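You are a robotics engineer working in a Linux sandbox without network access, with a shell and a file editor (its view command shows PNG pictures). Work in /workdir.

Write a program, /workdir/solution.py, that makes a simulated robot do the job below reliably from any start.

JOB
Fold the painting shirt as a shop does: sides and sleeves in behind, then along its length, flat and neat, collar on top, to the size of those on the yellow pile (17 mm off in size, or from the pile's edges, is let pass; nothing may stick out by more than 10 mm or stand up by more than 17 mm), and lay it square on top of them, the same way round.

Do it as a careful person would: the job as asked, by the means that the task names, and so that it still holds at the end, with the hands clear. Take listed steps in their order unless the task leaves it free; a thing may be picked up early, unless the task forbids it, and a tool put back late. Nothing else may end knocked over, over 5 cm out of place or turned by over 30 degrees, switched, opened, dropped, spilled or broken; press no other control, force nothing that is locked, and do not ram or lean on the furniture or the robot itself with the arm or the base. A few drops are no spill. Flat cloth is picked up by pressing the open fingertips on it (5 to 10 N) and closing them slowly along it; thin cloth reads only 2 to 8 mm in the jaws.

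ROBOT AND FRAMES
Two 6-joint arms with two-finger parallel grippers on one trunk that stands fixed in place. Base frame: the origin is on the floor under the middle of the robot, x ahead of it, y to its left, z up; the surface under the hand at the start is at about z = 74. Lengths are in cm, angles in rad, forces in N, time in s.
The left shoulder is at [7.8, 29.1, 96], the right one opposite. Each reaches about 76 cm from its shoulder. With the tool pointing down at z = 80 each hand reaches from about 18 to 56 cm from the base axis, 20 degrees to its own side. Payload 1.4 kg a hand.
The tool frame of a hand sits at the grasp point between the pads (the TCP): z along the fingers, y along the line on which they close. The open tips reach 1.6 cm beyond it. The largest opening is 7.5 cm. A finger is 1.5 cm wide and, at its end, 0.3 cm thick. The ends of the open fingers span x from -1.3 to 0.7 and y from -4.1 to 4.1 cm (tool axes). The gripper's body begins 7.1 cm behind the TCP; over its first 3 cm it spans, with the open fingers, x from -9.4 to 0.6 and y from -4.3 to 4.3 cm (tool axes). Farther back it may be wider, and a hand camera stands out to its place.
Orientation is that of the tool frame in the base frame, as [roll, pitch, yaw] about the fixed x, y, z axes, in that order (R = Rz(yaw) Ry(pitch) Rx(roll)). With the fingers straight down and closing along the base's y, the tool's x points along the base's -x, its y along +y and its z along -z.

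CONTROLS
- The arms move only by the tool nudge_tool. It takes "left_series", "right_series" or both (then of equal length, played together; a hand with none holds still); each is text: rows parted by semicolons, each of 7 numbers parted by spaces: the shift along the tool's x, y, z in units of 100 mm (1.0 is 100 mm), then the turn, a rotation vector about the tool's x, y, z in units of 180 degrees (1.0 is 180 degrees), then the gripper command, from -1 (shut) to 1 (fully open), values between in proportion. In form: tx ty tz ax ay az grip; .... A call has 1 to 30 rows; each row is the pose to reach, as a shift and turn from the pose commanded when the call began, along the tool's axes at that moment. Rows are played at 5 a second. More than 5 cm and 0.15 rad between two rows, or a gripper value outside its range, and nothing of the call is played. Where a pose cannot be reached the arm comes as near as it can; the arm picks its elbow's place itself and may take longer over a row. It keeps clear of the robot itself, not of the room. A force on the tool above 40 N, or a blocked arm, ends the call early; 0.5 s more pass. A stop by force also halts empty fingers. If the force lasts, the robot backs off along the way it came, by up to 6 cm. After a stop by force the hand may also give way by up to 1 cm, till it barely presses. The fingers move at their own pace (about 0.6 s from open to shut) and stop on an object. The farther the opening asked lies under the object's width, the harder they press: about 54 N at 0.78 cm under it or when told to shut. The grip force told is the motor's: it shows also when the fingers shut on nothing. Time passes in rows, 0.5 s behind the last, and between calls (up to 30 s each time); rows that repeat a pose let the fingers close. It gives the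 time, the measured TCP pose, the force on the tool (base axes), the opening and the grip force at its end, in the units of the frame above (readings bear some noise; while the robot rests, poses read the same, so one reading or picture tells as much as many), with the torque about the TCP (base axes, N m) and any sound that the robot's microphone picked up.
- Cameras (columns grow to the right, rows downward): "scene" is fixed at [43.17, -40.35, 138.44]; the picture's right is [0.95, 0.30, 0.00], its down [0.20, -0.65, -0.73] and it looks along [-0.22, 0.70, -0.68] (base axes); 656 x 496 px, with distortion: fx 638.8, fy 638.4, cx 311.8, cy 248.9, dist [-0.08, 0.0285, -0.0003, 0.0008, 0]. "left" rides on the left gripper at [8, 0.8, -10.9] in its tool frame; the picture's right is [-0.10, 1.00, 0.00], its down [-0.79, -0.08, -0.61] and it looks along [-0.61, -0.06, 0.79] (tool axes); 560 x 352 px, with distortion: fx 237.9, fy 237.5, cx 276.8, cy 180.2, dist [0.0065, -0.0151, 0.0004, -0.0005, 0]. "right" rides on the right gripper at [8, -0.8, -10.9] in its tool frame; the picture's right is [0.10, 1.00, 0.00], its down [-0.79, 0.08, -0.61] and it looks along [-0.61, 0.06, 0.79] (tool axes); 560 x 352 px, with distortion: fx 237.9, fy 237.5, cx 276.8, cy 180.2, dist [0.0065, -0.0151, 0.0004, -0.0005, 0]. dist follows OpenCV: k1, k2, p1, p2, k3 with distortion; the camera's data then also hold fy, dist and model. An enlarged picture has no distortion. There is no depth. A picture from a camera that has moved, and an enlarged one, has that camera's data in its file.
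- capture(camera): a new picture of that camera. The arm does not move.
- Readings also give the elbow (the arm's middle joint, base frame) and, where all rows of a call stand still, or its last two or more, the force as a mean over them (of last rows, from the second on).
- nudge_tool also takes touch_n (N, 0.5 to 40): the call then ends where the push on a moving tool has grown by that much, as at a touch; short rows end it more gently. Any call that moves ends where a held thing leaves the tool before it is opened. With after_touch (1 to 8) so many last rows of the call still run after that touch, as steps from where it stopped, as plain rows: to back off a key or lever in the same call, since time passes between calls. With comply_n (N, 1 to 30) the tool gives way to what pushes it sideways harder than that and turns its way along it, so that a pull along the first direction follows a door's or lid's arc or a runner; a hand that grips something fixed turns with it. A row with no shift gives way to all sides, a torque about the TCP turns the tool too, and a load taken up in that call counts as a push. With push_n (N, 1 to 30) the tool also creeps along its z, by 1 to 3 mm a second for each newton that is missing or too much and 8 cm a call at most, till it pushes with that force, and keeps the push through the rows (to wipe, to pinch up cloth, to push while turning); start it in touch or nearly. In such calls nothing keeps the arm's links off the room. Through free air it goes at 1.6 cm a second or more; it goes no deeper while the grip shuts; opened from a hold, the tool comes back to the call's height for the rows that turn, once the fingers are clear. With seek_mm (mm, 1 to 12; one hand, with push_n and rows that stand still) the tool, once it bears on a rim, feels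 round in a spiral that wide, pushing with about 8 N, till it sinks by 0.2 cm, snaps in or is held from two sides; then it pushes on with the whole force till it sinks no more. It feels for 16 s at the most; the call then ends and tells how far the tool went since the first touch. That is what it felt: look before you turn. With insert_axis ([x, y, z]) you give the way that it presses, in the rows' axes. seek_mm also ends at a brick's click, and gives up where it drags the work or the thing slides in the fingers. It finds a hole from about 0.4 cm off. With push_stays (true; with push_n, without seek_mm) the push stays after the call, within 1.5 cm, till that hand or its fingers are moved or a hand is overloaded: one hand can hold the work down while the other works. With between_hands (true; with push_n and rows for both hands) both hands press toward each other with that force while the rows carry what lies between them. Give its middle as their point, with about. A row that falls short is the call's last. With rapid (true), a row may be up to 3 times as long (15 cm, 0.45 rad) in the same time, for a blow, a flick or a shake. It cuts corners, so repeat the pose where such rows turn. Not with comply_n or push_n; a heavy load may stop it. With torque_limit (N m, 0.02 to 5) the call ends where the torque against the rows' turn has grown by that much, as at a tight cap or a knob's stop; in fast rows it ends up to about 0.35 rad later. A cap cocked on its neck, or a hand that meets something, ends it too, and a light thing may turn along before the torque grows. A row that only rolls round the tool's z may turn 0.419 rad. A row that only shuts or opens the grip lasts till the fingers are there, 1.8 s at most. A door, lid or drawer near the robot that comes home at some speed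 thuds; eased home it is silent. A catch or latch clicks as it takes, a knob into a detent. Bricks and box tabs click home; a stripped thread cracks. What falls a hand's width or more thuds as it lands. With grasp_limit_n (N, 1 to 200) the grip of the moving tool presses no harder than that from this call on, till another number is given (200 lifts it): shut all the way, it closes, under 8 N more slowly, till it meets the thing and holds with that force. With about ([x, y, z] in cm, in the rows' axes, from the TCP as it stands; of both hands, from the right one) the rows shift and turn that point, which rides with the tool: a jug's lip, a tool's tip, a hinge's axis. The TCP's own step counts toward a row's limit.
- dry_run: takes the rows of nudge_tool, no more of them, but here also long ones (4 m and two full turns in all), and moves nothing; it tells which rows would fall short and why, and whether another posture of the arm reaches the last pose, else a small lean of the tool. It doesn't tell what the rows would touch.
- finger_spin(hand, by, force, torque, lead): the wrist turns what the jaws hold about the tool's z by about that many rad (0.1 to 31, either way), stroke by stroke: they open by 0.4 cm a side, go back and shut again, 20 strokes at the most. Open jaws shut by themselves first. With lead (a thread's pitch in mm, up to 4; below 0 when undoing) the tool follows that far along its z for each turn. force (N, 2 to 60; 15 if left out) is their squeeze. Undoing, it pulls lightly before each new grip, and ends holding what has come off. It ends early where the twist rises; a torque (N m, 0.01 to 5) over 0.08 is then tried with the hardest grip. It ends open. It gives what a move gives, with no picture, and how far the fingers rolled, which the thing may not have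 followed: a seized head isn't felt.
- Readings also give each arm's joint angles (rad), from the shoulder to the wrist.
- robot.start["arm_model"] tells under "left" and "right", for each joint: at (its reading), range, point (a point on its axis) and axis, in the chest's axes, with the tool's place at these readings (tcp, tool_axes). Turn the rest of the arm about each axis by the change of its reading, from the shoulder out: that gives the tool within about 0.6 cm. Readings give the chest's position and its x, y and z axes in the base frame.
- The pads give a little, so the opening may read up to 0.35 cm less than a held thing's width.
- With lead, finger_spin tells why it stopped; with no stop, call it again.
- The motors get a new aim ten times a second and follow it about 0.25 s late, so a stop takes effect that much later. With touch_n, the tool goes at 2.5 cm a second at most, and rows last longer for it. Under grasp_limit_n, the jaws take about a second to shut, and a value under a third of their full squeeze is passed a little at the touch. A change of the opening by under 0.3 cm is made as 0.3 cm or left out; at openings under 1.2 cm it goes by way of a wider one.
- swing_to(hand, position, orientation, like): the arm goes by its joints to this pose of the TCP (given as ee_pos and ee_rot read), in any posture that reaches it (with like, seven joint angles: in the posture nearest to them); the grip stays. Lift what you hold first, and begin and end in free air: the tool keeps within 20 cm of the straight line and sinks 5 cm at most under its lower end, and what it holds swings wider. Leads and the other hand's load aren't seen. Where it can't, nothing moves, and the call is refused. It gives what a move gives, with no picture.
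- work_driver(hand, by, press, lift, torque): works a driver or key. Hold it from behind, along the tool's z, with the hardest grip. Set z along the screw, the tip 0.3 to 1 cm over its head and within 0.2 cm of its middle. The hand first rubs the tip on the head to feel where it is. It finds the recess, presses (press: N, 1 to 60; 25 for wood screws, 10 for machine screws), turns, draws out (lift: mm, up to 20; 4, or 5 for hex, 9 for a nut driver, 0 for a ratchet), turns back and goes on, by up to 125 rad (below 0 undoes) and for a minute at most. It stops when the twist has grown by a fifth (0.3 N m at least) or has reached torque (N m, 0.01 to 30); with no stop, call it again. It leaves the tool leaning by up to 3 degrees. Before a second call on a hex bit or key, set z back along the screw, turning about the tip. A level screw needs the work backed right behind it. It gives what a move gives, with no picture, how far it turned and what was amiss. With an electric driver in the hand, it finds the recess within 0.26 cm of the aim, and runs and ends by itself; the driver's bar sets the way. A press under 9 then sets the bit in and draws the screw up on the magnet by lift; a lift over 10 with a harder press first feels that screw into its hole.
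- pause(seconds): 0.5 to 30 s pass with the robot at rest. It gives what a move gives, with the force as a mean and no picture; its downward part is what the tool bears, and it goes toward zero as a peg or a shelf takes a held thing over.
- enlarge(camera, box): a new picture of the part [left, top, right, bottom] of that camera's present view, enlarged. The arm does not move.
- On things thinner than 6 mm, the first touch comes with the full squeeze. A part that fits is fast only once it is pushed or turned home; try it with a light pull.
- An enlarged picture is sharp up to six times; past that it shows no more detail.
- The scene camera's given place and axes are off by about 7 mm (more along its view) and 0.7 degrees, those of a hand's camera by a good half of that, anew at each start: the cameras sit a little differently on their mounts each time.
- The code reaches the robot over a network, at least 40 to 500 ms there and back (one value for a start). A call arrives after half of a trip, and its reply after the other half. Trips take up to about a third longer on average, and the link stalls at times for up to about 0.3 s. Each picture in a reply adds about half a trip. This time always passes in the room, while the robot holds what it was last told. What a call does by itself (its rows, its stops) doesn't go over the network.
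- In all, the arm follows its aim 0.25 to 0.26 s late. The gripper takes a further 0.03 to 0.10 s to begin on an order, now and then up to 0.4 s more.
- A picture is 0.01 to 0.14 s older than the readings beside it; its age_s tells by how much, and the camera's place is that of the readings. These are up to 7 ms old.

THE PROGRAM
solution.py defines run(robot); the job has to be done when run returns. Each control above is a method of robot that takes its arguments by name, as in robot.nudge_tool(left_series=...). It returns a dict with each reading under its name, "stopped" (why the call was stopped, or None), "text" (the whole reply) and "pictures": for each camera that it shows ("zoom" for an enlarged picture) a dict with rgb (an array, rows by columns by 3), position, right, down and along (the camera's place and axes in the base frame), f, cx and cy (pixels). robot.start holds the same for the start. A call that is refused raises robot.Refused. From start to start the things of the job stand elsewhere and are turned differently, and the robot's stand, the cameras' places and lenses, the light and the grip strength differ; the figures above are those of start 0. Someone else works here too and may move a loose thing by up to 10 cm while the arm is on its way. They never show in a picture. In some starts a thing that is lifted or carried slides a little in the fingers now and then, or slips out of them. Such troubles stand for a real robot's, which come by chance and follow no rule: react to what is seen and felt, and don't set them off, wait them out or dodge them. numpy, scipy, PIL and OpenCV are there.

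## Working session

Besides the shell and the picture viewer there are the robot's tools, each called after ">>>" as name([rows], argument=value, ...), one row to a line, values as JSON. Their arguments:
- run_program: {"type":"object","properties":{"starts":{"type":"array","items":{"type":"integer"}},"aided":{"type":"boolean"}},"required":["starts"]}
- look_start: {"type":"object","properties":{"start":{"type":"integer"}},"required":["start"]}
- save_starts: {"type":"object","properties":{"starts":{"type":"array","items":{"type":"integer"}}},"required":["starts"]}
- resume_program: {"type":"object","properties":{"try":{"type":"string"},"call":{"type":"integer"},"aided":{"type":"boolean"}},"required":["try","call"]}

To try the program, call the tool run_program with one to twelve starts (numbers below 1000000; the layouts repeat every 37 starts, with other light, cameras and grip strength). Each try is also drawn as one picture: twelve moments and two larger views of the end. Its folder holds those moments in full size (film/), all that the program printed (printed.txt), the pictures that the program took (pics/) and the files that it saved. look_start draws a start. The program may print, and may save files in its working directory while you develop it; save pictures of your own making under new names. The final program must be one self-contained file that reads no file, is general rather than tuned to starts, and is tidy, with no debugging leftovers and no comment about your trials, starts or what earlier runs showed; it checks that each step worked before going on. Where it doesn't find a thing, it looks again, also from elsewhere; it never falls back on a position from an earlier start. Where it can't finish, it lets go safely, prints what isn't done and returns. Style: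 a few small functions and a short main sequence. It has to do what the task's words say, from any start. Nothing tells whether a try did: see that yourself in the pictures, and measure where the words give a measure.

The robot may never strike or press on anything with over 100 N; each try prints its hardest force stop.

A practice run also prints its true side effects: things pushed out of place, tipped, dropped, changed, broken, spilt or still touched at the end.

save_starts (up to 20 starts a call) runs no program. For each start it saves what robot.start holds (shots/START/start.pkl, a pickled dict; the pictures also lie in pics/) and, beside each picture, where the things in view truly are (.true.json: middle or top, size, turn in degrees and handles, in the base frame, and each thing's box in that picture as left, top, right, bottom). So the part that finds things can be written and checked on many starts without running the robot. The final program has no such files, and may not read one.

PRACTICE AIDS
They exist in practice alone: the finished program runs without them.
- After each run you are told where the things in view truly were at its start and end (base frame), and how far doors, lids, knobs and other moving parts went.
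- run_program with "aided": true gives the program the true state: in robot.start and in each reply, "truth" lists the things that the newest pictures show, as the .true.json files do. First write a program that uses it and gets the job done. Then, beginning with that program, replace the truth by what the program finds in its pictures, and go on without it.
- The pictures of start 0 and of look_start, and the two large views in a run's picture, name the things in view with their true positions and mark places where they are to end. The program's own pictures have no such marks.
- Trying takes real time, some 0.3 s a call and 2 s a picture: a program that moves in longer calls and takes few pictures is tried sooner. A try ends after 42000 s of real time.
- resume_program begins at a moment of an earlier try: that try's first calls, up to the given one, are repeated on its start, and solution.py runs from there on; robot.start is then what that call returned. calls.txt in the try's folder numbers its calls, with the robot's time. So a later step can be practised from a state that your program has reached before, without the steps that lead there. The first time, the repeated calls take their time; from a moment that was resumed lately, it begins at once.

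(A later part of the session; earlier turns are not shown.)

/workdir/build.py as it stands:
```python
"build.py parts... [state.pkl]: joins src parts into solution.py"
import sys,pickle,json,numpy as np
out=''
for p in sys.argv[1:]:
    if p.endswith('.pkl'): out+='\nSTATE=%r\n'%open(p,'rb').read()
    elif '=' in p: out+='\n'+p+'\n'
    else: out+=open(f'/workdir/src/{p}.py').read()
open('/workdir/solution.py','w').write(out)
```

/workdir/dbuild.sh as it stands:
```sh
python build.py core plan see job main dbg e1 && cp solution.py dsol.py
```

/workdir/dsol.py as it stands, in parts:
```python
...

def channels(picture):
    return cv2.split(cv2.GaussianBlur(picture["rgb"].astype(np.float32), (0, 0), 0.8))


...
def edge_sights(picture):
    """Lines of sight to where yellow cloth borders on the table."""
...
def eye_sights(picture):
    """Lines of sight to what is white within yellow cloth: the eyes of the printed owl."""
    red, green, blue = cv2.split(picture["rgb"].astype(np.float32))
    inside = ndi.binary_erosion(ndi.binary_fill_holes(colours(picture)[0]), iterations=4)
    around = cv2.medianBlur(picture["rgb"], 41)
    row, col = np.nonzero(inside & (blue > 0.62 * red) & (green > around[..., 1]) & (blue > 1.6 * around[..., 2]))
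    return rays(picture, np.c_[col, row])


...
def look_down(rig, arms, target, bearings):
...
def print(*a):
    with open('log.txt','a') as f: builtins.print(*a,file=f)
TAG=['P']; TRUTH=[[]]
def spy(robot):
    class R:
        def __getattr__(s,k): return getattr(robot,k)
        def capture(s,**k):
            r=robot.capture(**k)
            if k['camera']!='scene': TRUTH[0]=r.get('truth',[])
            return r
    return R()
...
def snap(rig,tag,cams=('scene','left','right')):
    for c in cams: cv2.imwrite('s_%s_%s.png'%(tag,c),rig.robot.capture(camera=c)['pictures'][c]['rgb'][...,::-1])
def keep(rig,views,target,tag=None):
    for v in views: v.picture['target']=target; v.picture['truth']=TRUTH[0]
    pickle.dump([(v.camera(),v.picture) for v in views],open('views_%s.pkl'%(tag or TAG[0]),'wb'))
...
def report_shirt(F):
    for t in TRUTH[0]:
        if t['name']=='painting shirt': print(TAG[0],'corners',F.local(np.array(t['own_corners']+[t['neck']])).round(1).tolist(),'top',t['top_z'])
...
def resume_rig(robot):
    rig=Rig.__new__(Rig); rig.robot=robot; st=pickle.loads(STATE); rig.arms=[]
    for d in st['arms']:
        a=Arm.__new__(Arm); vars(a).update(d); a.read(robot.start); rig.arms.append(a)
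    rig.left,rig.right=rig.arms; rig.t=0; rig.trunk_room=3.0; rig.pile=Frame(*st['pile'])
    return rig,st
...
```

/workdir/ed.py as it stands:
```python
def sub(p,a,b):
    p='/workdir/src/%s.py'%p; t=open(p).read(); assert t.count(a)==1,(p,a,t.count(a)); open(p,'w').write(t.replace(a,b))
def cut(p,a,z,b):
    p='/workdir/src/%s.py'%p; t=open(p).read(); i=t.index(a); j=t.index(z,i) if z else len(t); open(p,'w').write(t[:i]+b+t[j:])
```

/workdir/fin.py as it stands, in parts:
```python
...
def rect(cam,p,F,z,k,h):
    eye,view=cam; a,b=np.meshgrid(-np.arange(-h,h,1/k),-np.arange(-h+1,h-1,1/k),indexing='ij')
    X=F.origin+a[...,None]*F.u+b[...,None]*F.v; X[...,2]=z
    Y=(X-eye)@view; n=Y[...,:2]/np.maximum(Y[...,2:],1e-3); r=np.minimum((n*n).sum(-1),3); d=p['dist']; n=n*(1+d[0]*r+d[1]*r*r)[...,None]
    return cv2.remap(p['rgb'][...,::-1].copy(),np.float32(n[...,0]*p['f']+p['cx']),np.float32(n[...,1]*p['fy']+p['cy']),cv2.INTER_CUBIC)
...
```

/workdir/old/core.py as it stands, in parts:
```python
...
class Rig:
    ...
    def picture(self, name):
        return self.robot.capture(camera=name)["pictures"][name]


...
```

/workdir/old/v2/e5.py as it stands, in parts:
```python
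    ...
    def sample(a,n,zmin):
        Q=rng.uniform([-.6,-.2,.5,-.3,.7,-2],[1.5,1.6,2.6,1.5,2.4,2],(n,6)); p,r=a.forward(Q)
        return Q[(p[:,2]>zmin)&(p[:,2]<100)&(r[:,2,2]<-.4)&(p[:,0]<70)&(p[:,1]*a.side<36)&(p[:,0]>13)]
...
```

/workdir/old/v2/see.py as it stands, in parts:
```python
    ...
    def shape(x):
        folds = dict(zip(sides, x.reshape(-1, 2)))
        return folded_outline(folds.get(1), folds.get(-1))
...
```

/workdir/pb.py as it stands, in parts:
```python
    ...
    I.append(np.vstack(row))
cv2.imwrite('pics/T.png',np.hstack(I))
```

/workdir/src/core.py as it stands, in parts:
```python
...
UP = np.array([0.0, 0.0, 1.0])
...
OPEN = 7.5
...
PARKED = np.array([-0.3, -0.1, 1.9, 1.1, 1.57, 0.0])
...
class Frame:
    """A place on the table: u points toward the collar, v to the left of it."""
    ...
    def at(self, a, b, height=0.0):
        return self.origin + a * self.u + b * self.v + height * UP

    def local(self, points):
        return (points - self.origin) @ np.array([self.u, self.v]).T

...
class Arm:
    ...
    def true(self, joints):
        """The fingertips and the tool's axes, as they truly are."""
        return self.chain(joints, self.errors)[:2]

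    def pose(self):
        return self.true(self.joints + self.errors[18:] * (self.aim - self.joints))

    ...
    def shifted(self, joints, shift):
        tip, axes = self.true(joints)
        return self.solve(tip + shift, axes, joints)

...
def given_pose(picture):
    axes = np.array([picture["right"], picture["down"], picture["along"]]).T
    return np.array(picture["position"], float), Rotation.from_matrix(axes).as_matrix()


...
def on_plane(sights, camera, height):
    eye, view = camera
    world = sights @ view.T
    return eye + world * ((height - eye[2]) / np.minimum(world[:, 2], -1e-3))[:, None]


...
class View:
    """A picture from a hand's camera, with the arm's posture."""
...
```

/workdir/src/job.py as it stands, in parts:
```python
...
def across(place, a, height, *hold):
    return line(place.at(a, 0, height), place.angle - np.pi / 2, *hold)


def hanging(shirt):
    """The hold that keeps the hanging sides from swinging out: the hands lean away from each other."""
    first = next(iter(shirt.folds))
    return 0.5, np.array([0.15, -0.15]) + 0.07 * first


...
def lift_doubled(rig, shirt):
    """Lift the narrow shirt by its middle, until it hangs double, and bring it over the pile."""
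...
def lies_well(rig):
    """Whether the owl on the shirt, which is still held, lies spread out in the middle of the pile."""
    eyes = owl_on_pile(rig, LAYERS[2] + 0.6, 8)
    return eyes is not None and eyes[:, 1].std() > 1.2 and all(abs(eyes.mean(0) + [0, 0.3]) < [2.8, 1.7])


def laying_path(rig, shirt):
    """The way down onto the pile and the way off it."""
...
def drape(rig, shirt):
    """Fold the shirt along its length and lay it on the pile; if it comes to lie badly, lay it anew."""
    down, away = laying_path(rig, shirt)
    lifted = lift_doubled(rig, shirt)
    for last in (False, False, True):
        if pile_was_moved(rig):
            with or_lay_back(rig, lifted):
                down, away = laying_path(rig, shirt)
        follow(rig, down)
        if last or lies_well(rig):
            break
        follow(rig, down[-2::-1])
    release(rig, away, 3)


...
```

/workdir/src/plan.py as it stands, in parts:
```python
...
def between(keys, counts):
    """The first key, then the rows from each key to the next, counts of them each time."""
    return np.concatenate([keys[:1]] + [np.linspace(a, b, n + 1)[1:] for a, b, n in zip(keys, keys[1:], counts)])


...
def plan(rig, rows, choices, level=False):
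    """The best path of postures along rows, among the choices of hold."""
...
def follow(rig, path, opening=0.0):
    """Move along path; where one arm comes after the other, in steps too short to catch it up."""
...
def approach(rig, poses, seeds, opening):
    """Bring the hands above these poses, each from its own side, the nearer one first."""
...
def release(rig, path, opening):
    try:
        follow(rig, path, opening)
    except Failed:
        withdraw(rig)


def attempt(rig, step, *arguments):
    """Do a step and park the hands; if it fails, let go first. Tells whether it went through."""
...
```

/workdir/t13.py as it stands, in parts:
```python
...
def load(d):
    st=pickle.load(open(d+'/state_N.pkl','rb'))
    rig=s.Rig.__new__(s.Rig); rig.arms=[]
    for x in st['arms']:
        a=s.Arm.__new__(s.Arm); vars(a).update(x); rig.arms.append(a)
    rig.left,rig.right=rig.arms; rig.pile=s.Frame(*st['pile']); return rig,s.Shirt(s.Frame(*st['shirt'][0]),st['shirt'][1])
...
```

```bash
cd /workdir; cp dsol.py dold.py; python - <<'P'
from ed import *
sub('core','''def channels(picture):
    return cv2.split(cv2.GaussianBlur(picture["rgb"].astype(np.float32), (0, 0), 0.8))
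''','''def balanced(picture):
    """The picture without its colour cast: red is judged on the cloth, blue on the table."""
    red, green, blue = cv2.split(cv2.blur(picture["rgb"], (3, 3))[::3, ::3] + 1.0)
    on_cloth = (red / green)[(red > 1.7 * blue) & (green > 1.4 * blue) & (red > 100)] / 1.27
    on_table = (blue / green)[(red < 0.9 * green) & (green > 60)] / 1.035
    cast = [np.median(np.r_[ratios, np.ones(50)]) for ratios in (on_cloth, [], on_table)]
    return np.minimum(picture["rgb"] / np.float32(cast), 255)


def channels(picture):
    return cv2.split(cv2.GaussianBlur(balanced(picture), (0, 0), 0.8))
''')
sub('core','''    red, green, blue = cv2.split(picture["rgb"].astype(np.float32))
''','''    rgb = balanced(picture)
    red, green, blue = cv2.split(rgb)
''')
sub('core','''cv2.medianBlur(picture["rgb"], 41)''','''cv2.medianBlur(rgb.astype(np.uint8), 41)''')
P
bash dbuild.sh; cat > wb2.py <<'P'
import glob,cv2,json,numpy as np,random,dsol as s,dold as o,time
random.seed(1); R=[]; seen=set()
for d in sorted(glob.glob('runs/0[2-4]*_start*'))[::-1]:
    n=int(d.split('start')[1])
    if n in seen or len(glob.glob(d+'/pics/*.png'))<20: continue
    seen.add(n)
    for ci,c in enumerate(('left','right')):
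        F=sorted(glob.glob(d+f'/pics/*_{c}.png')); v=np.zeros(4)
        for f in random.sample(F,min(6,len(F))):
            p=json.load(open(f[:-3]+'json')); p['rgb']=cv2.imread(f)[...,::-1].copy(); v+=[len(m.edge_sights(p)) for m in (o,s)]+[len(m.eye_sights(p)) for m in (o,s)]
        R.append([n,ci,v[1]/v[0],v[3]/v[2]])
R=np.array(R); np.set_printoptions(precision=2,suppress=True); print(np.percentile(R[:,2:],[0,2,10,50,90,98,100],axis=0).T); print(R[R[:,0]==1120]); print(s.balanced(p).dtype)
# synthetic casts and exposure
p=json.load(open('runs/042_start1119/pics/047_right.json')); rgb=cv2.imread('runs/042_start1119/pics/047_right.png')[...,::-1]
for g in ([1,1,1],[1.2,1,.8],[.8,1,1.2],[1.15,1,1.15],[.85,1,.85],[.5,.5,.5],[1.3,1.3,1.3]):
    p['rgb']=np.clip(rgb*np.array(g),0,255).astype(np.uint8); print(g,[len(m.edge_sights(p)) for m in (o,s)]+[len(m.eye_sights(p)) for m in (o,s)])
P
OMP_NUM_THREADS=1 python wb2.py
```

```text
[[0.94 0.98 1.   1.   1.01 1.04 2.05]
 [0.79 0.92 0.99 1.   1.02 1.07 1.35]]
[[1120.      0.      0.99    1.01]
 [1120.      1.      2.05    1.35]]
float32
[1, 1, 1] [792, 791, 424, 410]
[1.2, 1, 0.8] [60, 791, 198, 411]
[0.8, 1, 1.2] [592, 793, 427, 417]
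[1.15, 1, 1.15] [777, 792, 424, 411]
[0.85, 1, 0.85] [795, 791, 426, 414]
[0.5, 0.5, 0.5] [792, 791, 423, 410]
[1.3, 1.3, 1.3] [793, 788, 426, 425]
```

```bash
cd /workdir; cat > ab.py <<'P'
"ab.py RUN starts: rectified top views after each side fold, from unaided pictures"
import sys,glob,json,cv2,numpy as np,dsol as s
from fin import rect
rows=[[],[]]
for n in sys.argv[2:]:
    d=f'runs/{sys.argv[1]}_start{n}'; F=sorted(glob.glob(d+'/pics/*.png')); names=[f.split('_')[-1][:-4] for f in F]
    ix=[i for i in range(5,len(F)-2) if names[i:i+3]==['left','right','scene']][-2:]
    for row,i in zip(rows,ix):
        f=F[i+1]; p=json.load(open(f[:-3]+'json')); p['rgb']=cv2.imread(f)[...,::-1].copy(); cam=s.given_pose(p)
        e=np.median(s.on_plane(s.eye_sights(p),cam,75),0); im=rect(cam,p,s.Frame(44,8,.2),75,7,27)[:,35:-35].copy(); cv2.putText(im,n,(2,12),0,.45,(0,0,255),1); row.append(im)
cv2.imwrite('pics/T.png',np.vstack([np.hstack(r) for r in rows]))
P
OMP_NUM_THREADS=1 python ab.py 042 1113 1117 1121 1114 1112
```

```text
(no output)
```

View /workdir/pics/T.png

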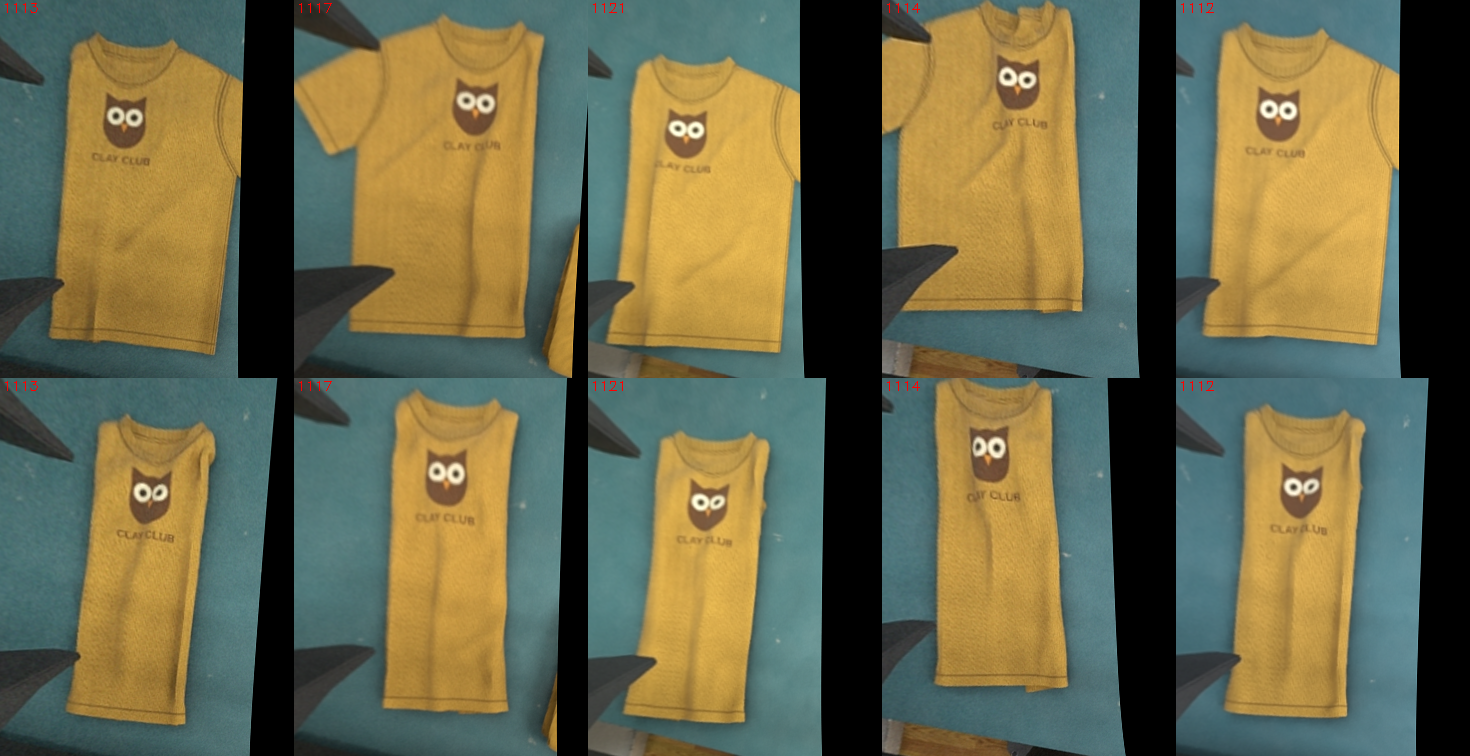

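```bash
cd /workdir; cat src/r1.py build.py; tail -3 runs/041_start446/calls.txt; cat > src/r2.py <<'P'

V={}
def check(rig,tag):
    TAG[0]=tag; look_down(rig,[rig.right],rig.pile.at(0,0,5),(.7,-.7)); report_shirt(rig.pile)
def square_up(rig,a,sq,sl,sz,op):
    keys = [across(rig.pile, a, height, 0, gap) for gap, height in ((12.5-sq, sz), (0, sz), (11.5-sq, sz), (12.5-sq, 12))]
    grips = {rig.left: (-sq, 0.15 + sl, 0), rig.right: (sq, 0.15 - sl, 0)}
    path = plan(rig, between(keys, [6, 5, 2]), [grips], level=True)
    approach(rig, {arm: arm.true(joints) for arm, joints in path[0].items()}, path[0], op)
    follow(rig, [shifted(path[0], 5 * UP), shifted(path[0], 2 * UP), path[0], path[1]], op)
    sag = {arm: UP * (arm.true(arm.aim)[0] - arm.pose()[0]) for arm in rig.arms}
    path = [{arm: arm.shifted(postures[arm], sag[arm]) for arm in sag} for postures in path]
    follow(rig, path[2:7], op)
    print('squeeze', [(rig.pile.local(a.pose()[0]).round(1).tolist(), a.pose()[0][2].round(1), sag[a][2].round(1)) for a in rig.arms]); snap(rig, 'sq'+TAG[0], ('right',))  #DEBUG
    follow(rig, path[7:], op)
def run(robot):
    robot=spy(robot); rig,st=resume_rig(robot)
    for a in rig.arms: a.aim=PARKED; a.opening=a.width if a.width<7 else OPEN
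    attempt(rig,square_up,7,7.2,.3,4.6,4); check(rig,'C')
    attempt(rig,square_up,7,6.0,.3,4.6,4); check(rig,'S')
    attempt(rig,pat); check(rig,'E')
P
```

```text
M=[0,0,0]
def run(robot):
    class R: start=pickle.loads(STATE)
    rig=Rig(R); rig.robot=robot; rng=np.random.default_rng(0); O=[]
    for a in rig.arms: a.read(robot.start); a.aim=a.joints
    for i in range(900):
        L=rig.left.aim+rng.normal(size=6)*[.12,.2,.1,0,0,0]; Q=rig.right.aim+rng.normal(size=6)*[.05,.07,.1,.12,.2,.15]+[-.02,0,0,0,0,0]; Q=np.clip(Q,rig.right.low+.03,rig.right.high-.03)
        O.append((L,Q,robot.dry_run(left_series=rig.series(rig.left,[np.r_[L,0]]),right_series=rig.series(rig.right,[np.r_[Q,0]]))['text']))
    pickle.dump(O,open('probe.pkl','wb'))
"build.py parts... [state.pkl]: joins src parts into solution.py"
import sys,pickle,json,numpy as np
out=''
for p in sys.argv[1:]:
    if p.endswith('.pkl'): out+='\nSTATE=%r\n'%open(p,'rb').read()
    elif '=' in p: out+='\n'+p+'\n'
    else: out+=open(f'/workdir/src/{p}.py').read()
open('/workdir/solution.py','w').write(out)
171 238.4 s capture
172 239.4 s swing_to
173 239.4 s capture
```

```bash
cd /workdir; python build.py core plan see job main dbg r2 runs/041_start446/state_N.pkl
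```

```text
(no output)
```

>>> resume_program(try="041_start446", call=173, aided=true)

```text
start 446: the program ran to its end; ended at 323 s after 49 calls; force stops 0; side effects: sh pile was pushed out of place; picture: runs/043_start446/film.png
truly, at the start (base frame, cm): painting shirt middle [46.4, -3.0, 74.2], its own corners (two of the hem, then the upper outer ends) [[21.4, 10.7, 74.2], [25.5, -22.4, 74.2], [60.9, -26.7, 74.3], [54.7, 23.4, 74.3]], the middle of its top edge [66.5, -0.6, 74.2], 100% lying open; folded painting shirt middle [32.7, -49.2, 77.1], turned -85.0 degrees; folded painting shirt middle [33.9, -48.5, 75.0], turned -87.0 degrees
truly, at the end (base frame, cm): painting shirt middle [29.9, -33.6, 79.2], its own corners (two of the hem, then the upper outer ends) [[37.4, -29.6, 78.8], [38.5, -35.1, 78.5], [36.0, -27.9, 80.4], [35.2, -33.7, 78.8]], the middle of its top edge [42.2, -33.7, 78.3], 29% lying open; folded painting shirt middle [30.5, -32.7, 77.1], turned -78.0 degrees; folded painting shirt middle [31.7, -31.7, 75.0], turned -78.0 degrees
```

```bash
cd /workdir; cp runs/041_start446/state_N.pkl runs/043_start446/; cat runs/043_start446/log.txt | cut -c1-150; cat > sq1.sh <<'E'
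export OMP_NUM_THREADS=1
for t in C S E; do python fin.py $1 $t 1 10; cp pics/C.png pics/q$t.png; done
python - <<P
import cv2,numpy as np,glob
I=[cv2.imread('/workdir/pics/q%s.png'%t) for t in 'CSE']+[cv2.resize(cv2.imread(f),(477,300)) for f in glob.glob('runs/$1_*/s_sqC*')]
cv2.imwrite('/workdir/pics/ALL.png',np.hstack(I))
P
E
bash sq1.sh 043
```

```text
plan 1 0.0 0.5 6 0.1 gap 7.0
squeeze [([7.2, 7.3], np.float64(79.5), np.float64(0.5)), ([7.1, -7.5], np.float64(78.6), np.float64(0.1))]
C corners [[8.0, 4.1], [8.2, -1.9], [6.3, 5.6], [5.0, 0.3], [11.4, -0.9]] top 81.7
plan 1 0.0 0.7 6 0.1 gap 6.7
squeeze [([7.2, 6.3], np.float64(79.1), np.float64(0.4)), ([7.1, -6.4], np.float64(78.6), np.float64(0.1))]
S corners [[7.8, 3.5], [8.1, -1.8], [6.2, 5.0], [4.8, 0.3], [11.3, -0.9]] top 82.0
plan 1 0.0 0.4 7 0.0 gap False
E corners [[8.0, 3.6], [8.4, -2.0], [6.8, 5.5], [5.3, -0.2], [12.2, -1.1]] top 81.2
```

View /workdir/pics/ALL.png

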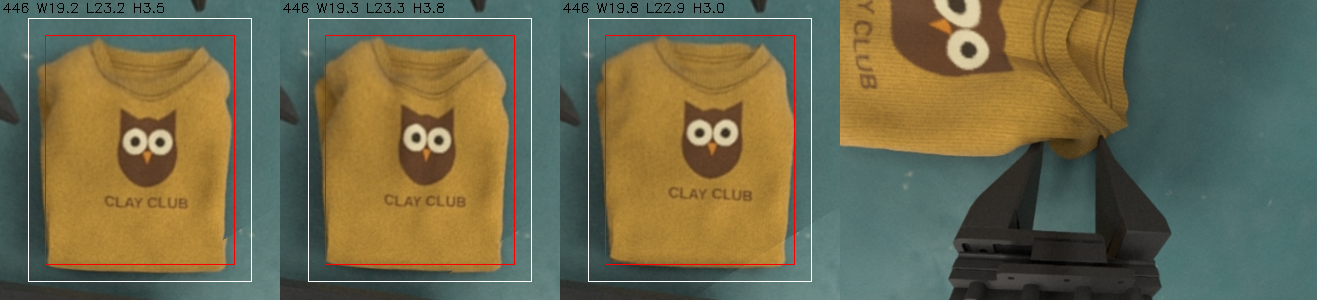

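```bash
cd /workdir; for r in 040 041; do grep -h ^folds runs/${r}_start443/log.txt | cut -c1-60; done; mkdir -p old/v11; cp src/*.py old/v11/; python - <<'P'
from ed import *
sub('job',"np.array([0.15, -0.15]) + 0.07 * first","np.array([0.15, -0.15]) + 0.07 * first + V['more'] * np.array([1, -1])")
sub('job','''    lifted = lift_doubled(rig, shirt)
''','''    lifted = lift_doubled(rig, shirt)
    for i, more in enumerate(V['seq']):  #DEBUG
        V['more'] = more; down, away = laying_path(rig, shirt); follow(rig, [down[0]] * 3); follow(rig, down[:8]); TAG[0] = 'M%d' % i  #DEBUG
        keep(rig, [View(rig, rig.right)], rig.pile.origin); follow(rig, down[8:10]); TAG[0] = 'K%d' % i; keep(rig, [View(rig, rig.right)], rig.pile.origin)  #DEBUG
        if i < len(V['seq']) - 1: follow(rig, down[8::-1])  #DEBUG
    follow(rig, down[10:]); lies_well(rig); return release(rig, away, 3)  #DEBUG
''')
sub('e1',"BASE={}\nVAR={}\n","""BASE=dict(more=0)
A_=dict(seq=[0,.18]); B_=dict(seq=[0,0,.25])
VAR={36:A_,4:B_,9:A_,26:B_,11:A_,2:B_,3:A_,5:B_,7:A_,8:B_,10:A_,24:B_}
def put_pile_back(*a): pass
""")
P
bash dbuild.sh; OMP_NUM_THREADS=1 python mock.py 24 11 | cut -c1-250
```

```text
folds [22.3 16.3] 7.5 [1] [7.6 8.5] eyes [32.8 -0. ] [-0.7 -
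folds [23.6 12.6] 7.7 [1, -1] [8.1 7.7 8.4 7.4] eyes [32.7 -
folds [21.  15.9] 7.6 [1] [7.3 8.2] eyes [32.7 -0.2] [-0.8 -
folds [22.1 14.6] 4.4 [1, -1] [6.8 8.2 9.5 7.4] eyes [32.7  

 24 0.8/1.2@9 g5 | 0.8/1.4@9 g5 | push to (30.4 -32.4 7) | 0.0/0.0@0 | 0.0/0.7@12 g7 | 0.8/0.8@0 g4 | 0.0/0.7@12 g7 | 0.0/0.7@12 g7 | 0.1/0.5@12 g7 | 0.0/0.4@7 | 
 11 1.5/2.0@21 g2 | 1.0/1.9@9 g4 | push to (49.0 -21.6 9) | 0.3/0.3@0 | 0.1/0.3@15 g7 | 0.7/0.7@0 g4 | 0.1/0.3@15 g7 | 0.3/0.3@15 g7 | 0.1/0.2@11 | 
```

>>> run_program(starts=[1109,1112,1113,1114,1115,1117,1118,1119,1120,1121,468,470], aided=true)

```text
start 1109: the program ran to its end; ended at 250 s after 165 calls; force stops 0; side effects: sh pile was pushed out of place; picture: runs/044_start1109/film.png
truly, at the start (base frame, cm): painting shirt middle [50.1, 7.1, 74.2], its own corners (two of the hem, then the upper outer ends) [[28.7, 26.0, 74.2], [25.4, -7.2, 74.2], [59.0, -19.1, 74.3], [63.9, 31.1, 74.3]], the middle of its top edge [70.3, 5.2, 74.2], 100% lying open; folded painting shirt middle [44.0, -39.5, 77.1], turned -64.0 degrees; folded painting shirt middle [44.7, -39.0, 75.0], turned -67.0 degrees
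truly, at the end (base frame, cm): painting shirt middle [40.1, -31.9, 79.4], its own corners (two of the hem, then the upper outer ends) [[48.5, -27.7, 78.3], [49.4, -29.7, 79.3], [42.5, -25.8, 79.9], [45.0, -33.8, 79.3]], the middle of its top edge [49.8, -28.0, 78.6], 26% lying open; folded painting shirt middle [40.4, -31.4, 77.1], turned -72.0 degrees; folded painting shirt middle [41.4, -30.7, 75.0], turned -73.0 degrees

start 1112: the program ran to its end; ended at 286 s after 172 calls; force stops 0; side effects: sh pile was pushed out of place; picture: runs/044_start1112/film.png
truly, at the start (base frame, cm): painting shirt middle [46.4, -3.0, 74.2], its own corners (two of the hem, then the upper outer ends) [[21.4, 10.7, 74.2], [25.5, -22.4, 74.2], [60.9, -26.7, 74.3], [54.7, 23.4, 74.3]], the middle of its top edge [66.5, -0.6, 74.2], 100% lying open; folded painting shirt middle [32.7, -49.2, 77.1], turned -85.0 degrees; folded painting shirt middle [33.9, -48.5, 75.0], turned -87.0 degrees
truly, at the end (base frame, cm): painting shirt middle [29.8, -33.6, 79.4], its own corners (two of the hem, then the upper outer ends) [[36.9, -31.8, 78.3], [38.7, -34.4, 79.0], [33.8, -28.2, 79.5], [32.6, -37.4, 79.1]], the middle of its top edge [40.7, -33.0, 78.4], 26% lying open; folded painting shirt middle [31.3, -34.1, 77.1], turned -83.0 degrees; folded painting shirt middle [32.4, -33.1, 75.0], turned -83.0 degrees

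start 1113: the program ran to its end; ended at 243 s after 167 calls; force stops 0; side effects: sh pile was pushed out of place; picture: runs/044_start1113/film.png
truly, at the start (base frame, cm): painting shirt middle [43.5, -10.2, 74.2], its own corners (two of the hem, then the upper outer ends) [[19.5, 5.2, 74.2], [21.3, -28.1, 74.2], [56.4, -34.7, 74.3], [53.6, 15.7, 74.3]], the middle of its top edge [63.8, -9.0, 74.2], 100% lying open; folded painting shirt middle [36.2, -46.3, 77.1], turned -106.0 degrees; folded painting shirt middle [37.2, -46.2, 75.0], turned -108.0 degrees
truly, at the end (base frame, cm): painting shirt middle [37.1, -33.9, 79.4], its own corners (two of the hem, then the upper outer ends) [[45.7, -34.0, 78.5], [46.8, -34.9, 78.9], [40.0, -26.4, 79.5], [39.7, -35.7, 80.0]], the middle of its top edge [47.5, -31.4, 78.3], 27% lying open; folded painting shirt middle [38.1, -33.9, 77.1], turned -83.0 degrees; folded painting shirt middle [39.2, -33.0, 75.0], turned -84.0 degrees

start 1114: the program ran to its end; ended at 306 s after 167 calls; force stops 0; side effects: sh pile was pushed out of place; picture: runs/044_start1114/film.png
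truly, at the start (base frame, cm): painting shirt middle [51.6, 15.1, 74.2], its own corners (two of the hem, then the upper outer ends) [[28.1, 31.3, 74.2], [28.8, -2.0, 74.2], [63.6, -9.9, 74.3], [62.6, 40.6, 74.3]], the middle of its top edge [71.9, 15.5, 74.2], 100% lying open; folded painting shirt middle [38.6, -28.6, 77.1], turned -60.0 degrees; folded painting shirt middle [39.2, -28.1, 75.0], turned -62.0 degrees
truly, at the end (base frame, cm): painting shirt middle [35.3, -23.9, 79.4], its own corners (two of the hem, then the upper outer ends) [[45.0, -18.8, 78.7], [48.3, -27.8, 78.7], [36.0, -17.6, 79.1], [39.1, -26.9, 79.5]], the middle of its top edge [45.2, -21.3, 79.3], 24% lying open; folded painting shirt middle [35.9, -23.0, 77.1], turned -73.0 degrees; folded painting shirt middle [36.9, -22.3, 75.0], turned -73.0 degrees

start 1115: the program ran to its end; ended at 258 s after 172 calls; force stops 0; side effects: sh pile was pushed out of place; picture: runs/044_start1115/film.png
truly, at the start (base frame, cm): painting shirt middle [52.3, -6.6, 74.2], its own corners (two of the hem, then the upper outer ends) [[27.1, 6.8, 74.2], [31.6, -26.2, 74.2], [67.1, -30.1, 74.3], [60.3, 19.9, 74.3]], the middle of its top edge [72.4, -3.9, 74.2], 100% lying open; folded painting shirt middle [40.0, -48.8, 77.1], turned -114.0 degrees; folded painting shirt middle [40.9, -48.4, 75.0], turned -117.0 degrees
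truly, at the end (base frame, cm): painting shirt middle [42.7, -31.1, 79.4], its own corners (two of the hem, then the upper outer ends) [[51.9, -28.9, 78.3], [53.3, -33.4, 78.6], [45.0, -24.4, 79.8], [46.7, -34.7, 79.1]], the middle of its top edge [53.5, -29.9, 78.6], 26% lying open; folded painting shirt middle [43.8, -30.8, 77.1], turned -83.0 degrees; folded painting shirt middle [44.8, -29.8, 75.0], turned -82.0 degrees

start 1117: the program ran to its end; ended at 249 s after 149 calls; force stops 0; side effects: none; picture: runs/044_start1117/film.png
truly, at the start (base frame, cm): painting shirt middle [44.4, 13.0, 74.2], its own corners (two of the hem, then the upper outer ends) [[22.4, 31.1, 74.2], [20.2, -2.1, 74.2], [54.2, -13.0, 74.3], [57.5, 37.4, 74.3]], the middle of its top edge [64.6, 11.6, 74.2], 100% lying open; folded painting shirt middle [32.8, -21.8, 77.1], turned -91.0 degrees; folded painting shirt middle [33.8, -21.6, 75.0], turned -94.0 degrees
truly, at the end (base frame, cm): painting shirt middle [32.3, -21.4, 79.4], its own corners (two of the hem, then the upper outer ends) [[41.5, -20.3, 78.7], [39.7, -24.5, 78.8], [35.9, -17.6, 79.1], [37.8, -26.0, 80.0]], the middle of its top edge [43.7, -22.2, 78.3], 28% lying open; folded painting shirt middle [32.8, -21.8, 77.1], turned -91.0 degrees; folded painting shirt middle [33.8, -21.6, 75.0], turned -94.0 degrees

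start 1118: the program ran to its end; ended at 252 s after 173 calls; force stops 0; side effects: sh pile was pushed out of place; picture: runs/044_start1118/film.png
truly, at the start (base frame, cm): painting shirt middle [47.2, 1.3, 74.2], its own corners (two of the hem, then the upper outer ends) [[19.1, 6.1, 74.2], [33.6, -23.8, 74.2], [68.5, -16.4, 74.3], [46.5, 29.0, 74.3]], the middle of its top edge [65.4, 10.1, 74.2], 100% lying open; folded painting shirt middle [34.0, -45.3, 77.1], turned -120.0 degrees; folded painting shirt middle [34.8, -45.0, 75.0], turned -123.0 degrees
truly, at the end (base frame, cm): painting shirt middle [37.2, -30.6, 79.4], its own corners (two of the hem, then the upper outer ends) [[44.8, -30.9, 78.4], [46.5, -30.0, 79.0], [41.4, -25.0, 79.7], [43.5, -33.4, 79.9]], the middle of its top edge [48.1, -29.0, 78.3], 26% lying open; folded painting shirt middle [38.4, -30.5, 77.1], turned -84.0 degrees; folded painting shirt middle [39.5, -29.8, 75.0], turned -85.0 degrees

start 1119: the program ran to its end; ended at 281 s after 178 calls; force stops 0; side effects: sh pile was pushed out of place; picture: runs/044_start1119/film.png
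truly, at the start (base frame, cm): painting shirt middle [44.8, 6.5, 74.2], its own corners (two of the hem, then the upper outer ends) [[23.1, 25.0, 74.2], [20.4, -8.2, 74.2], [54.2, -19.5, 74.3], [58.3, 30.8, 74.3]], the middle of its top edge [65.0, 4.9, 74.2], 100% lying open; folded painting shirt middle [33.3, -33.7, 77.1], turned -81.0 degrees; folded painting shirt middle [34.4, -32.6, 75.0], turned -84.0 degrees
truly, at the end (base frame, cm): painting shirt middle [31.7, -27.0, 79.3], its own corners (two of the hem, then the upper outer ends) [[41.7, -20.7, 78.5], [41.8, -28.4, 78.8], [34.4, -21.5, 79.4], [35.3, -33.4, 79.3]], the middle of its top edge [42.8, -25.9, 78.3], 26% lying open; folded painting shirt middle [32.7, -27.4, 77.1], turned -85.0 degrees; folded painting shirt middle [33.9, -26.7, 75.0], turned -86.0 degrees

start 1120: the program ran to its end; ended at 241 s after 158 calls; force stops 0; side effects: sh pile was pushed out of place; picture: runs/044_start1120/film.png
truly, at the start (base frame, cm): painting shirt middle [43.8, 2.6, 74.2], its own corners (two of the hem, then the upper outer ends) [[22.2, 21.2, 74.2], [19.3, -12.0, 74.2], [53.0, -23.6, 74.3], [57.4, 26.7, 74.3]], the middle of its top edge [64.0, 0.8, 74.2], 100% lying open; folded painting shirt middle [37.6, -37.9, 77.1], turned -73.0 degrees; folded painting shirt middle [38.6, -36.8, 75.0], turned -76.0 degrees
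truly, at the end (base frame, cm): painting shirt middle [35.0, -31.8, 79.4], its own corners (two of the hem, then the upper outer ends) [[43.7, -31.4, 78.8], [44.7, -32.4, 78.9], [37.5, -25.6, 79.8], [40.9, -36.5, 79.2]], the middle of its top edge [45.4, -31.4, 78.3], 25% lying open; folded painting shirt middle [36.4, -31.9, 77.1], turned -86.0 degrees; folded painting shirt middle [37.6, -31.1, 75.0], turned -85.0 degrees

start 1121: the program ran to its end; ended at 269 s after 187 calls; force stops 1, the hardest at 40 N; side effects: sh pile was pushed out of place; picture: runs/044_start1121/film.png
truly, at the start (base frame, cm): painting shirt middle [46.8, 12.1, 74.2], its own corners (two of the hem, then the upper outer ends) [[21.6, 25.5, 74.2], [26.1, -7.5, 74.2], [61.6, -11.4, 74.3], [54.8, 38.6, 74.3]], the middle of its top edge [66.9, 14.8, 74.2], 100% lying open; folded painting shirt middle [49.5, -32.7, 77.1], turned -78.0 degrees; folded painting shirt middle [50.6, -31.5, 75.0], turned -81.0 degrees
truly, at the end (base frame, cm): painting shirt middle [46.8, -23.1, 79.3], its own corners (two of the hem, then the upper outer ends) [[56.5, -15.3, 78.9], [56.6, -24.0, 78.8], [52.0, -18.0, 79.5], [52.0, -23.6, 79.0]], the middle of its top edge [57.4, -22.3, 78.5], 27% lying open; folded painting shirt middle [47.2, -22.9, 77.1], turned -81.0 degrees; folded painting shirt middle [48.1, -22.0, 75.0], turned -82.0 degrees

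start 468: the program ran to its end; ended at 278 s after 169 calls; force stops 0; side effects: none; picture: runs/044_start468/film.png
truly, at the start (base frame, cm): painting shirt middle [47.0, 6.8, 74.2], its own corners (two of the hem, then the upper outer ends) [[20.0, 16.0, 74.2], [29.7, -15.9, 74.2], [65.3, -14.0, 74.3], [50.6, 34.3, 74.3]], the middle of its top edge [66.4, 12.7, 74.2], 100% lying open; folded painting shirt middle [29.8, -37.6, 77.1], turned -81.0 degrees; folded painting shirt middle [30.9, -36.4, 75.0], turned -83.0 degrees
truly, at the end (base frame, cm): painting shirt middle [27.9, -33.8, 79.4], its own corners (two of the hem, then the upper outer ends) [[35.5, -32.6, 78.3], [35.6, -33.7, 78.9], [33.2, -28.0, 80.4], [34.8, -36.3, 79.2]], the middle of its top edge [38.8, -31.6, 78.4], 26% lying open; folded painting shirt middle [29.3, -34.2, 77.1], turned -83.0 degrees; folded painting shirt middle [30.5, -33.4, 75.0], turned -84.0 degrees

start 470: the program ran to its end; ended at 270 s after 185 calls; force stops 0; side effects: sh pile was pushed out of place; picture: runs/044_start470/film.png
truly, at the start (base frame, cm): painting shirt middle [43.3, 2.0, 74.2], its own corners (two of the hem, then the upper outer ends) [[21.4, 20.2, 74.2], [19.1, -13.0, 74.2], [53.0, -24.0, 74.3], [56.5, 26.3, 74.3]], the middle of its top edge [63.5, 0.5, 74.2], 100% lying open; folded painting shirt middle [31.2, -41.9, 77.1], turned -75.0 degrees; folded painting shirt middle [32.2, -40.7, 75.0], turned -78.0 degrees
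truly, at the end (base frame, cm): painting shirt middle [28.9, -33.6, 79.4], its own corners (two of the hem, then the upper outer ends) [[37.6, -31.6, 78.8], [36.1, -32.9, 78.7], [32.3, -27.9, 79.7], [32.9, -35.6, 79.5]], the middle of its top edge [40.6, -32.8, 78.3], 26% lying open; folded painting shirt middle [29.9, -32.8, 77.1], turned -84.0 degrees; folded painting shirt middle [31.1, -31.8, 75.0], turned -84.0 degrees
```

```bash
cd /workdir; export OMP_NUM_THREADS=1; grep -B4 -A3 STOP runs/044_start1121/log.txt | cut -c1-170; grep -h -E "^Draw|^Not" runs/044_*/log.txt | cut -c1-100; cat > rl.py <<'P'
import pickle,cv2,numpy as np,glob,sys,os,dsol as s
from fin import rect
I=[];k=5.2;h=14
for d in sorted(glob.glob(f'runs/{sys.argv[1]}_*')):
    F=s.Frame(*pickle.load(open(d+'/state_N.pkl','rb'))['pile']); print(d.split('start')[1].rjust(4),end=' '); col=[]
    for t in 'M0 K0 M1 K1 M2 K2 E'.split():
        if not os.path.exists(d+f'/views_{t}.pkl'):
            if t[0]=='K': col.append(col[-1]*0)
            continue
        V=pickle.load(open(d+f'/views_{t}.pkl','rb')); e=F.local(np.concatenate([s.on_plane(s.edge_sights(p),c,79.6) for c,p in V])); e=e[(abs(e)<s.PILE_HALF+4).all(1)&(e[:,0]>3)]; lo,hi=np.percentile(e,(.5,99.5),axis=0)
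        print(t,'%.1f %.1f =%.1f'%(hi[1],lo[1],hi[1]-lo[1]),end=' | ')
        if t[0]!='M': im=rect(*V[0],F,79.6,k,h)[:,5:-5].copy(); cv2.putText(im,d[-4:]+t,(2,10),0,.35,(0,0,255),1); col.append(im)
    print('H %.1f'%([t for t in V[0][1]['truth'] if t['name']=='painting shirt'][0]['top_z']-78.2)); I.append(np.vstack(col))
cv2.imwrite('pics/T.png',np.hstack(I))
P
python rl.py 044; python fin.py 044 E 6 9; python - <<'P'
import cv2,numpy as np
I=[cv2.imread('/workdir/pics/%s.png'%t) for t in 'TC']; w=max(i.shape[1] for i in I)
cv2.imwrite('/workdir/pics/ALL.png',np.vstack([np.pad(i,((0,0),(0,w-i.shape[1]),(0,0))) for i in I]))
P
```

```text
changed 0
pz 1.6 3
pz 0.9 16
pz 0.4 17
STOP stopped in row 3 (right hand): the force on the tool passed its limit at 40 N (the reading [(7.45, [-6.3, 2.7, 1.1])]
Drawing back: a move ended early: stopped in row 3 (right hand): the force on the tool passed its limit at 40 N (the readings are from after the stop); the commanded pose
pile N (49.7 -29.4 13) miss 0.08 err (0.9 -0.9 -0) lower (1.1 0.5 -2)
pile N (49.6 -29.4 13) miss 0.09 err (0.8 -0.9 0) lower (1.1 0.5 -2)
Drawing back: a move ended early: stopped in row 3 (right hand): the force on the tool passed its li
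1109 M0 13.3 -9.5 =22.8 | K0 9.7 -9.1 =18.8 | M1 13.3 -12.1 =25.4 | K1 9.1 -9.2 =18.4 | E 9.8 -9.2 =19.0 | H 3.1
1112 M0 13.3 -13.2 =26.5 | K0 9.9 -9.0 =18.9 | M1 13.3 -13.2 =26.5 | K1 10.2 -9.1 =19.3 | M2 13.3 -10.9 =24.1 | K2 11.0 -9.5 =20.4 | E 9.8 -8.9 =18.6 | H 3.0
1113 M0 13.2 -13.2 =26.5 | K0 11.4 -9.4 =20.7 | M1 13.3 -11.7 =25.0 | K1 12.4 -8.0 =20.4 | E 10.0 -8.7 =18.7 | H 3.2
1114 M0 13.2 -13.2 =26.4 | K0 8.7 -9.3 =18.0 | M1 13.3 -13.0 =26.3 | K1 9.2 -9.9 =19.1 | M2 13.3 -10.3 =23.6 | K2 10.1 -9.3 =19.5 | E 8.8 -10.0 =18.8 | H 3.3
1115 M0 12.7 -9.7 =22.4 | K0 9.9 -9.0 =18.9 | M1 12.6 -9.7 =22.4 | K1 9.6 -9.2 =18.8 | M2 13.3 -9.8 =23.1 | K2 11.0 -9.1 =20.1 | E 9.2 -9.7 =18.9 | H 3.2
1117 M0 13.2 -9.5 =22.8 | K0 11.6 -9.6 =21.2 | M1 13.2 -9.1 =22.4 | K1 10.8 -8.8 =19.6 | E 9.7 -9.1 =18.8 | H 3.8
1118 M0 13.0 -11.3 =24.3 | K0 9.5 -9.8 =19.3 | M1 13.3 -11.2 =24.4 | K1 9.7 -10.1 =19.8 | M2 13.3 -9.4 =22.7 | K2 10.9 -8.0 =19.0 | E 9.6 -9.0 =18.5 | H 3.3
1119 M0 13.3 -13.2 =26.5 | K0 9.5 -9.1 =18.7 | M1 13.3 -12.4 =25.7 | K1 10.5 -9.0 =19.5 | E 9.3 -8.9 =18.2 | H 3.0
1120 M0 12.8 -13.2 =26.0 | K0 9.3 -8.9 =18.2 | M1 13.3 -13.0 =26.4 | K1 9.4 -9.2 =18.6 | E 9.1 -8.7 =17.9 | H 3.0
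1121 M0 12.4 -9.3 =21.7 | K0 9.8 -9.8 =19.6 | M1 13.3 -12.5 =25.8 | K1 10.6 -10.1 =20.7 | E 9.8 -10.1 =19.9 | H 2.7
 468 M0 13.2 -11.2 =24.4 | K0 9.5 -10.0 =19.5 | M1 13.1 -11.2 =24.2 | K1 9.9 -10.0 =20.0 | M2 13.2 -12.4 =25.6 | K2 10.5 -9.4 =19.8 | E 9.9 -8.6 =18.5 | H 3.1
 470 M0 12.5 -13.2 =25.7 | K0 9.2 -10.3 =19.5 | M1 13.0 -13.2 =26.2 | K1 9.8 -10.0 =19.8 | M2 13.2 -11.6 =24.8 | K2 10.4 -9.1 =19.5 | E 9.1 -9.6 =18.7 | H 3.1
```

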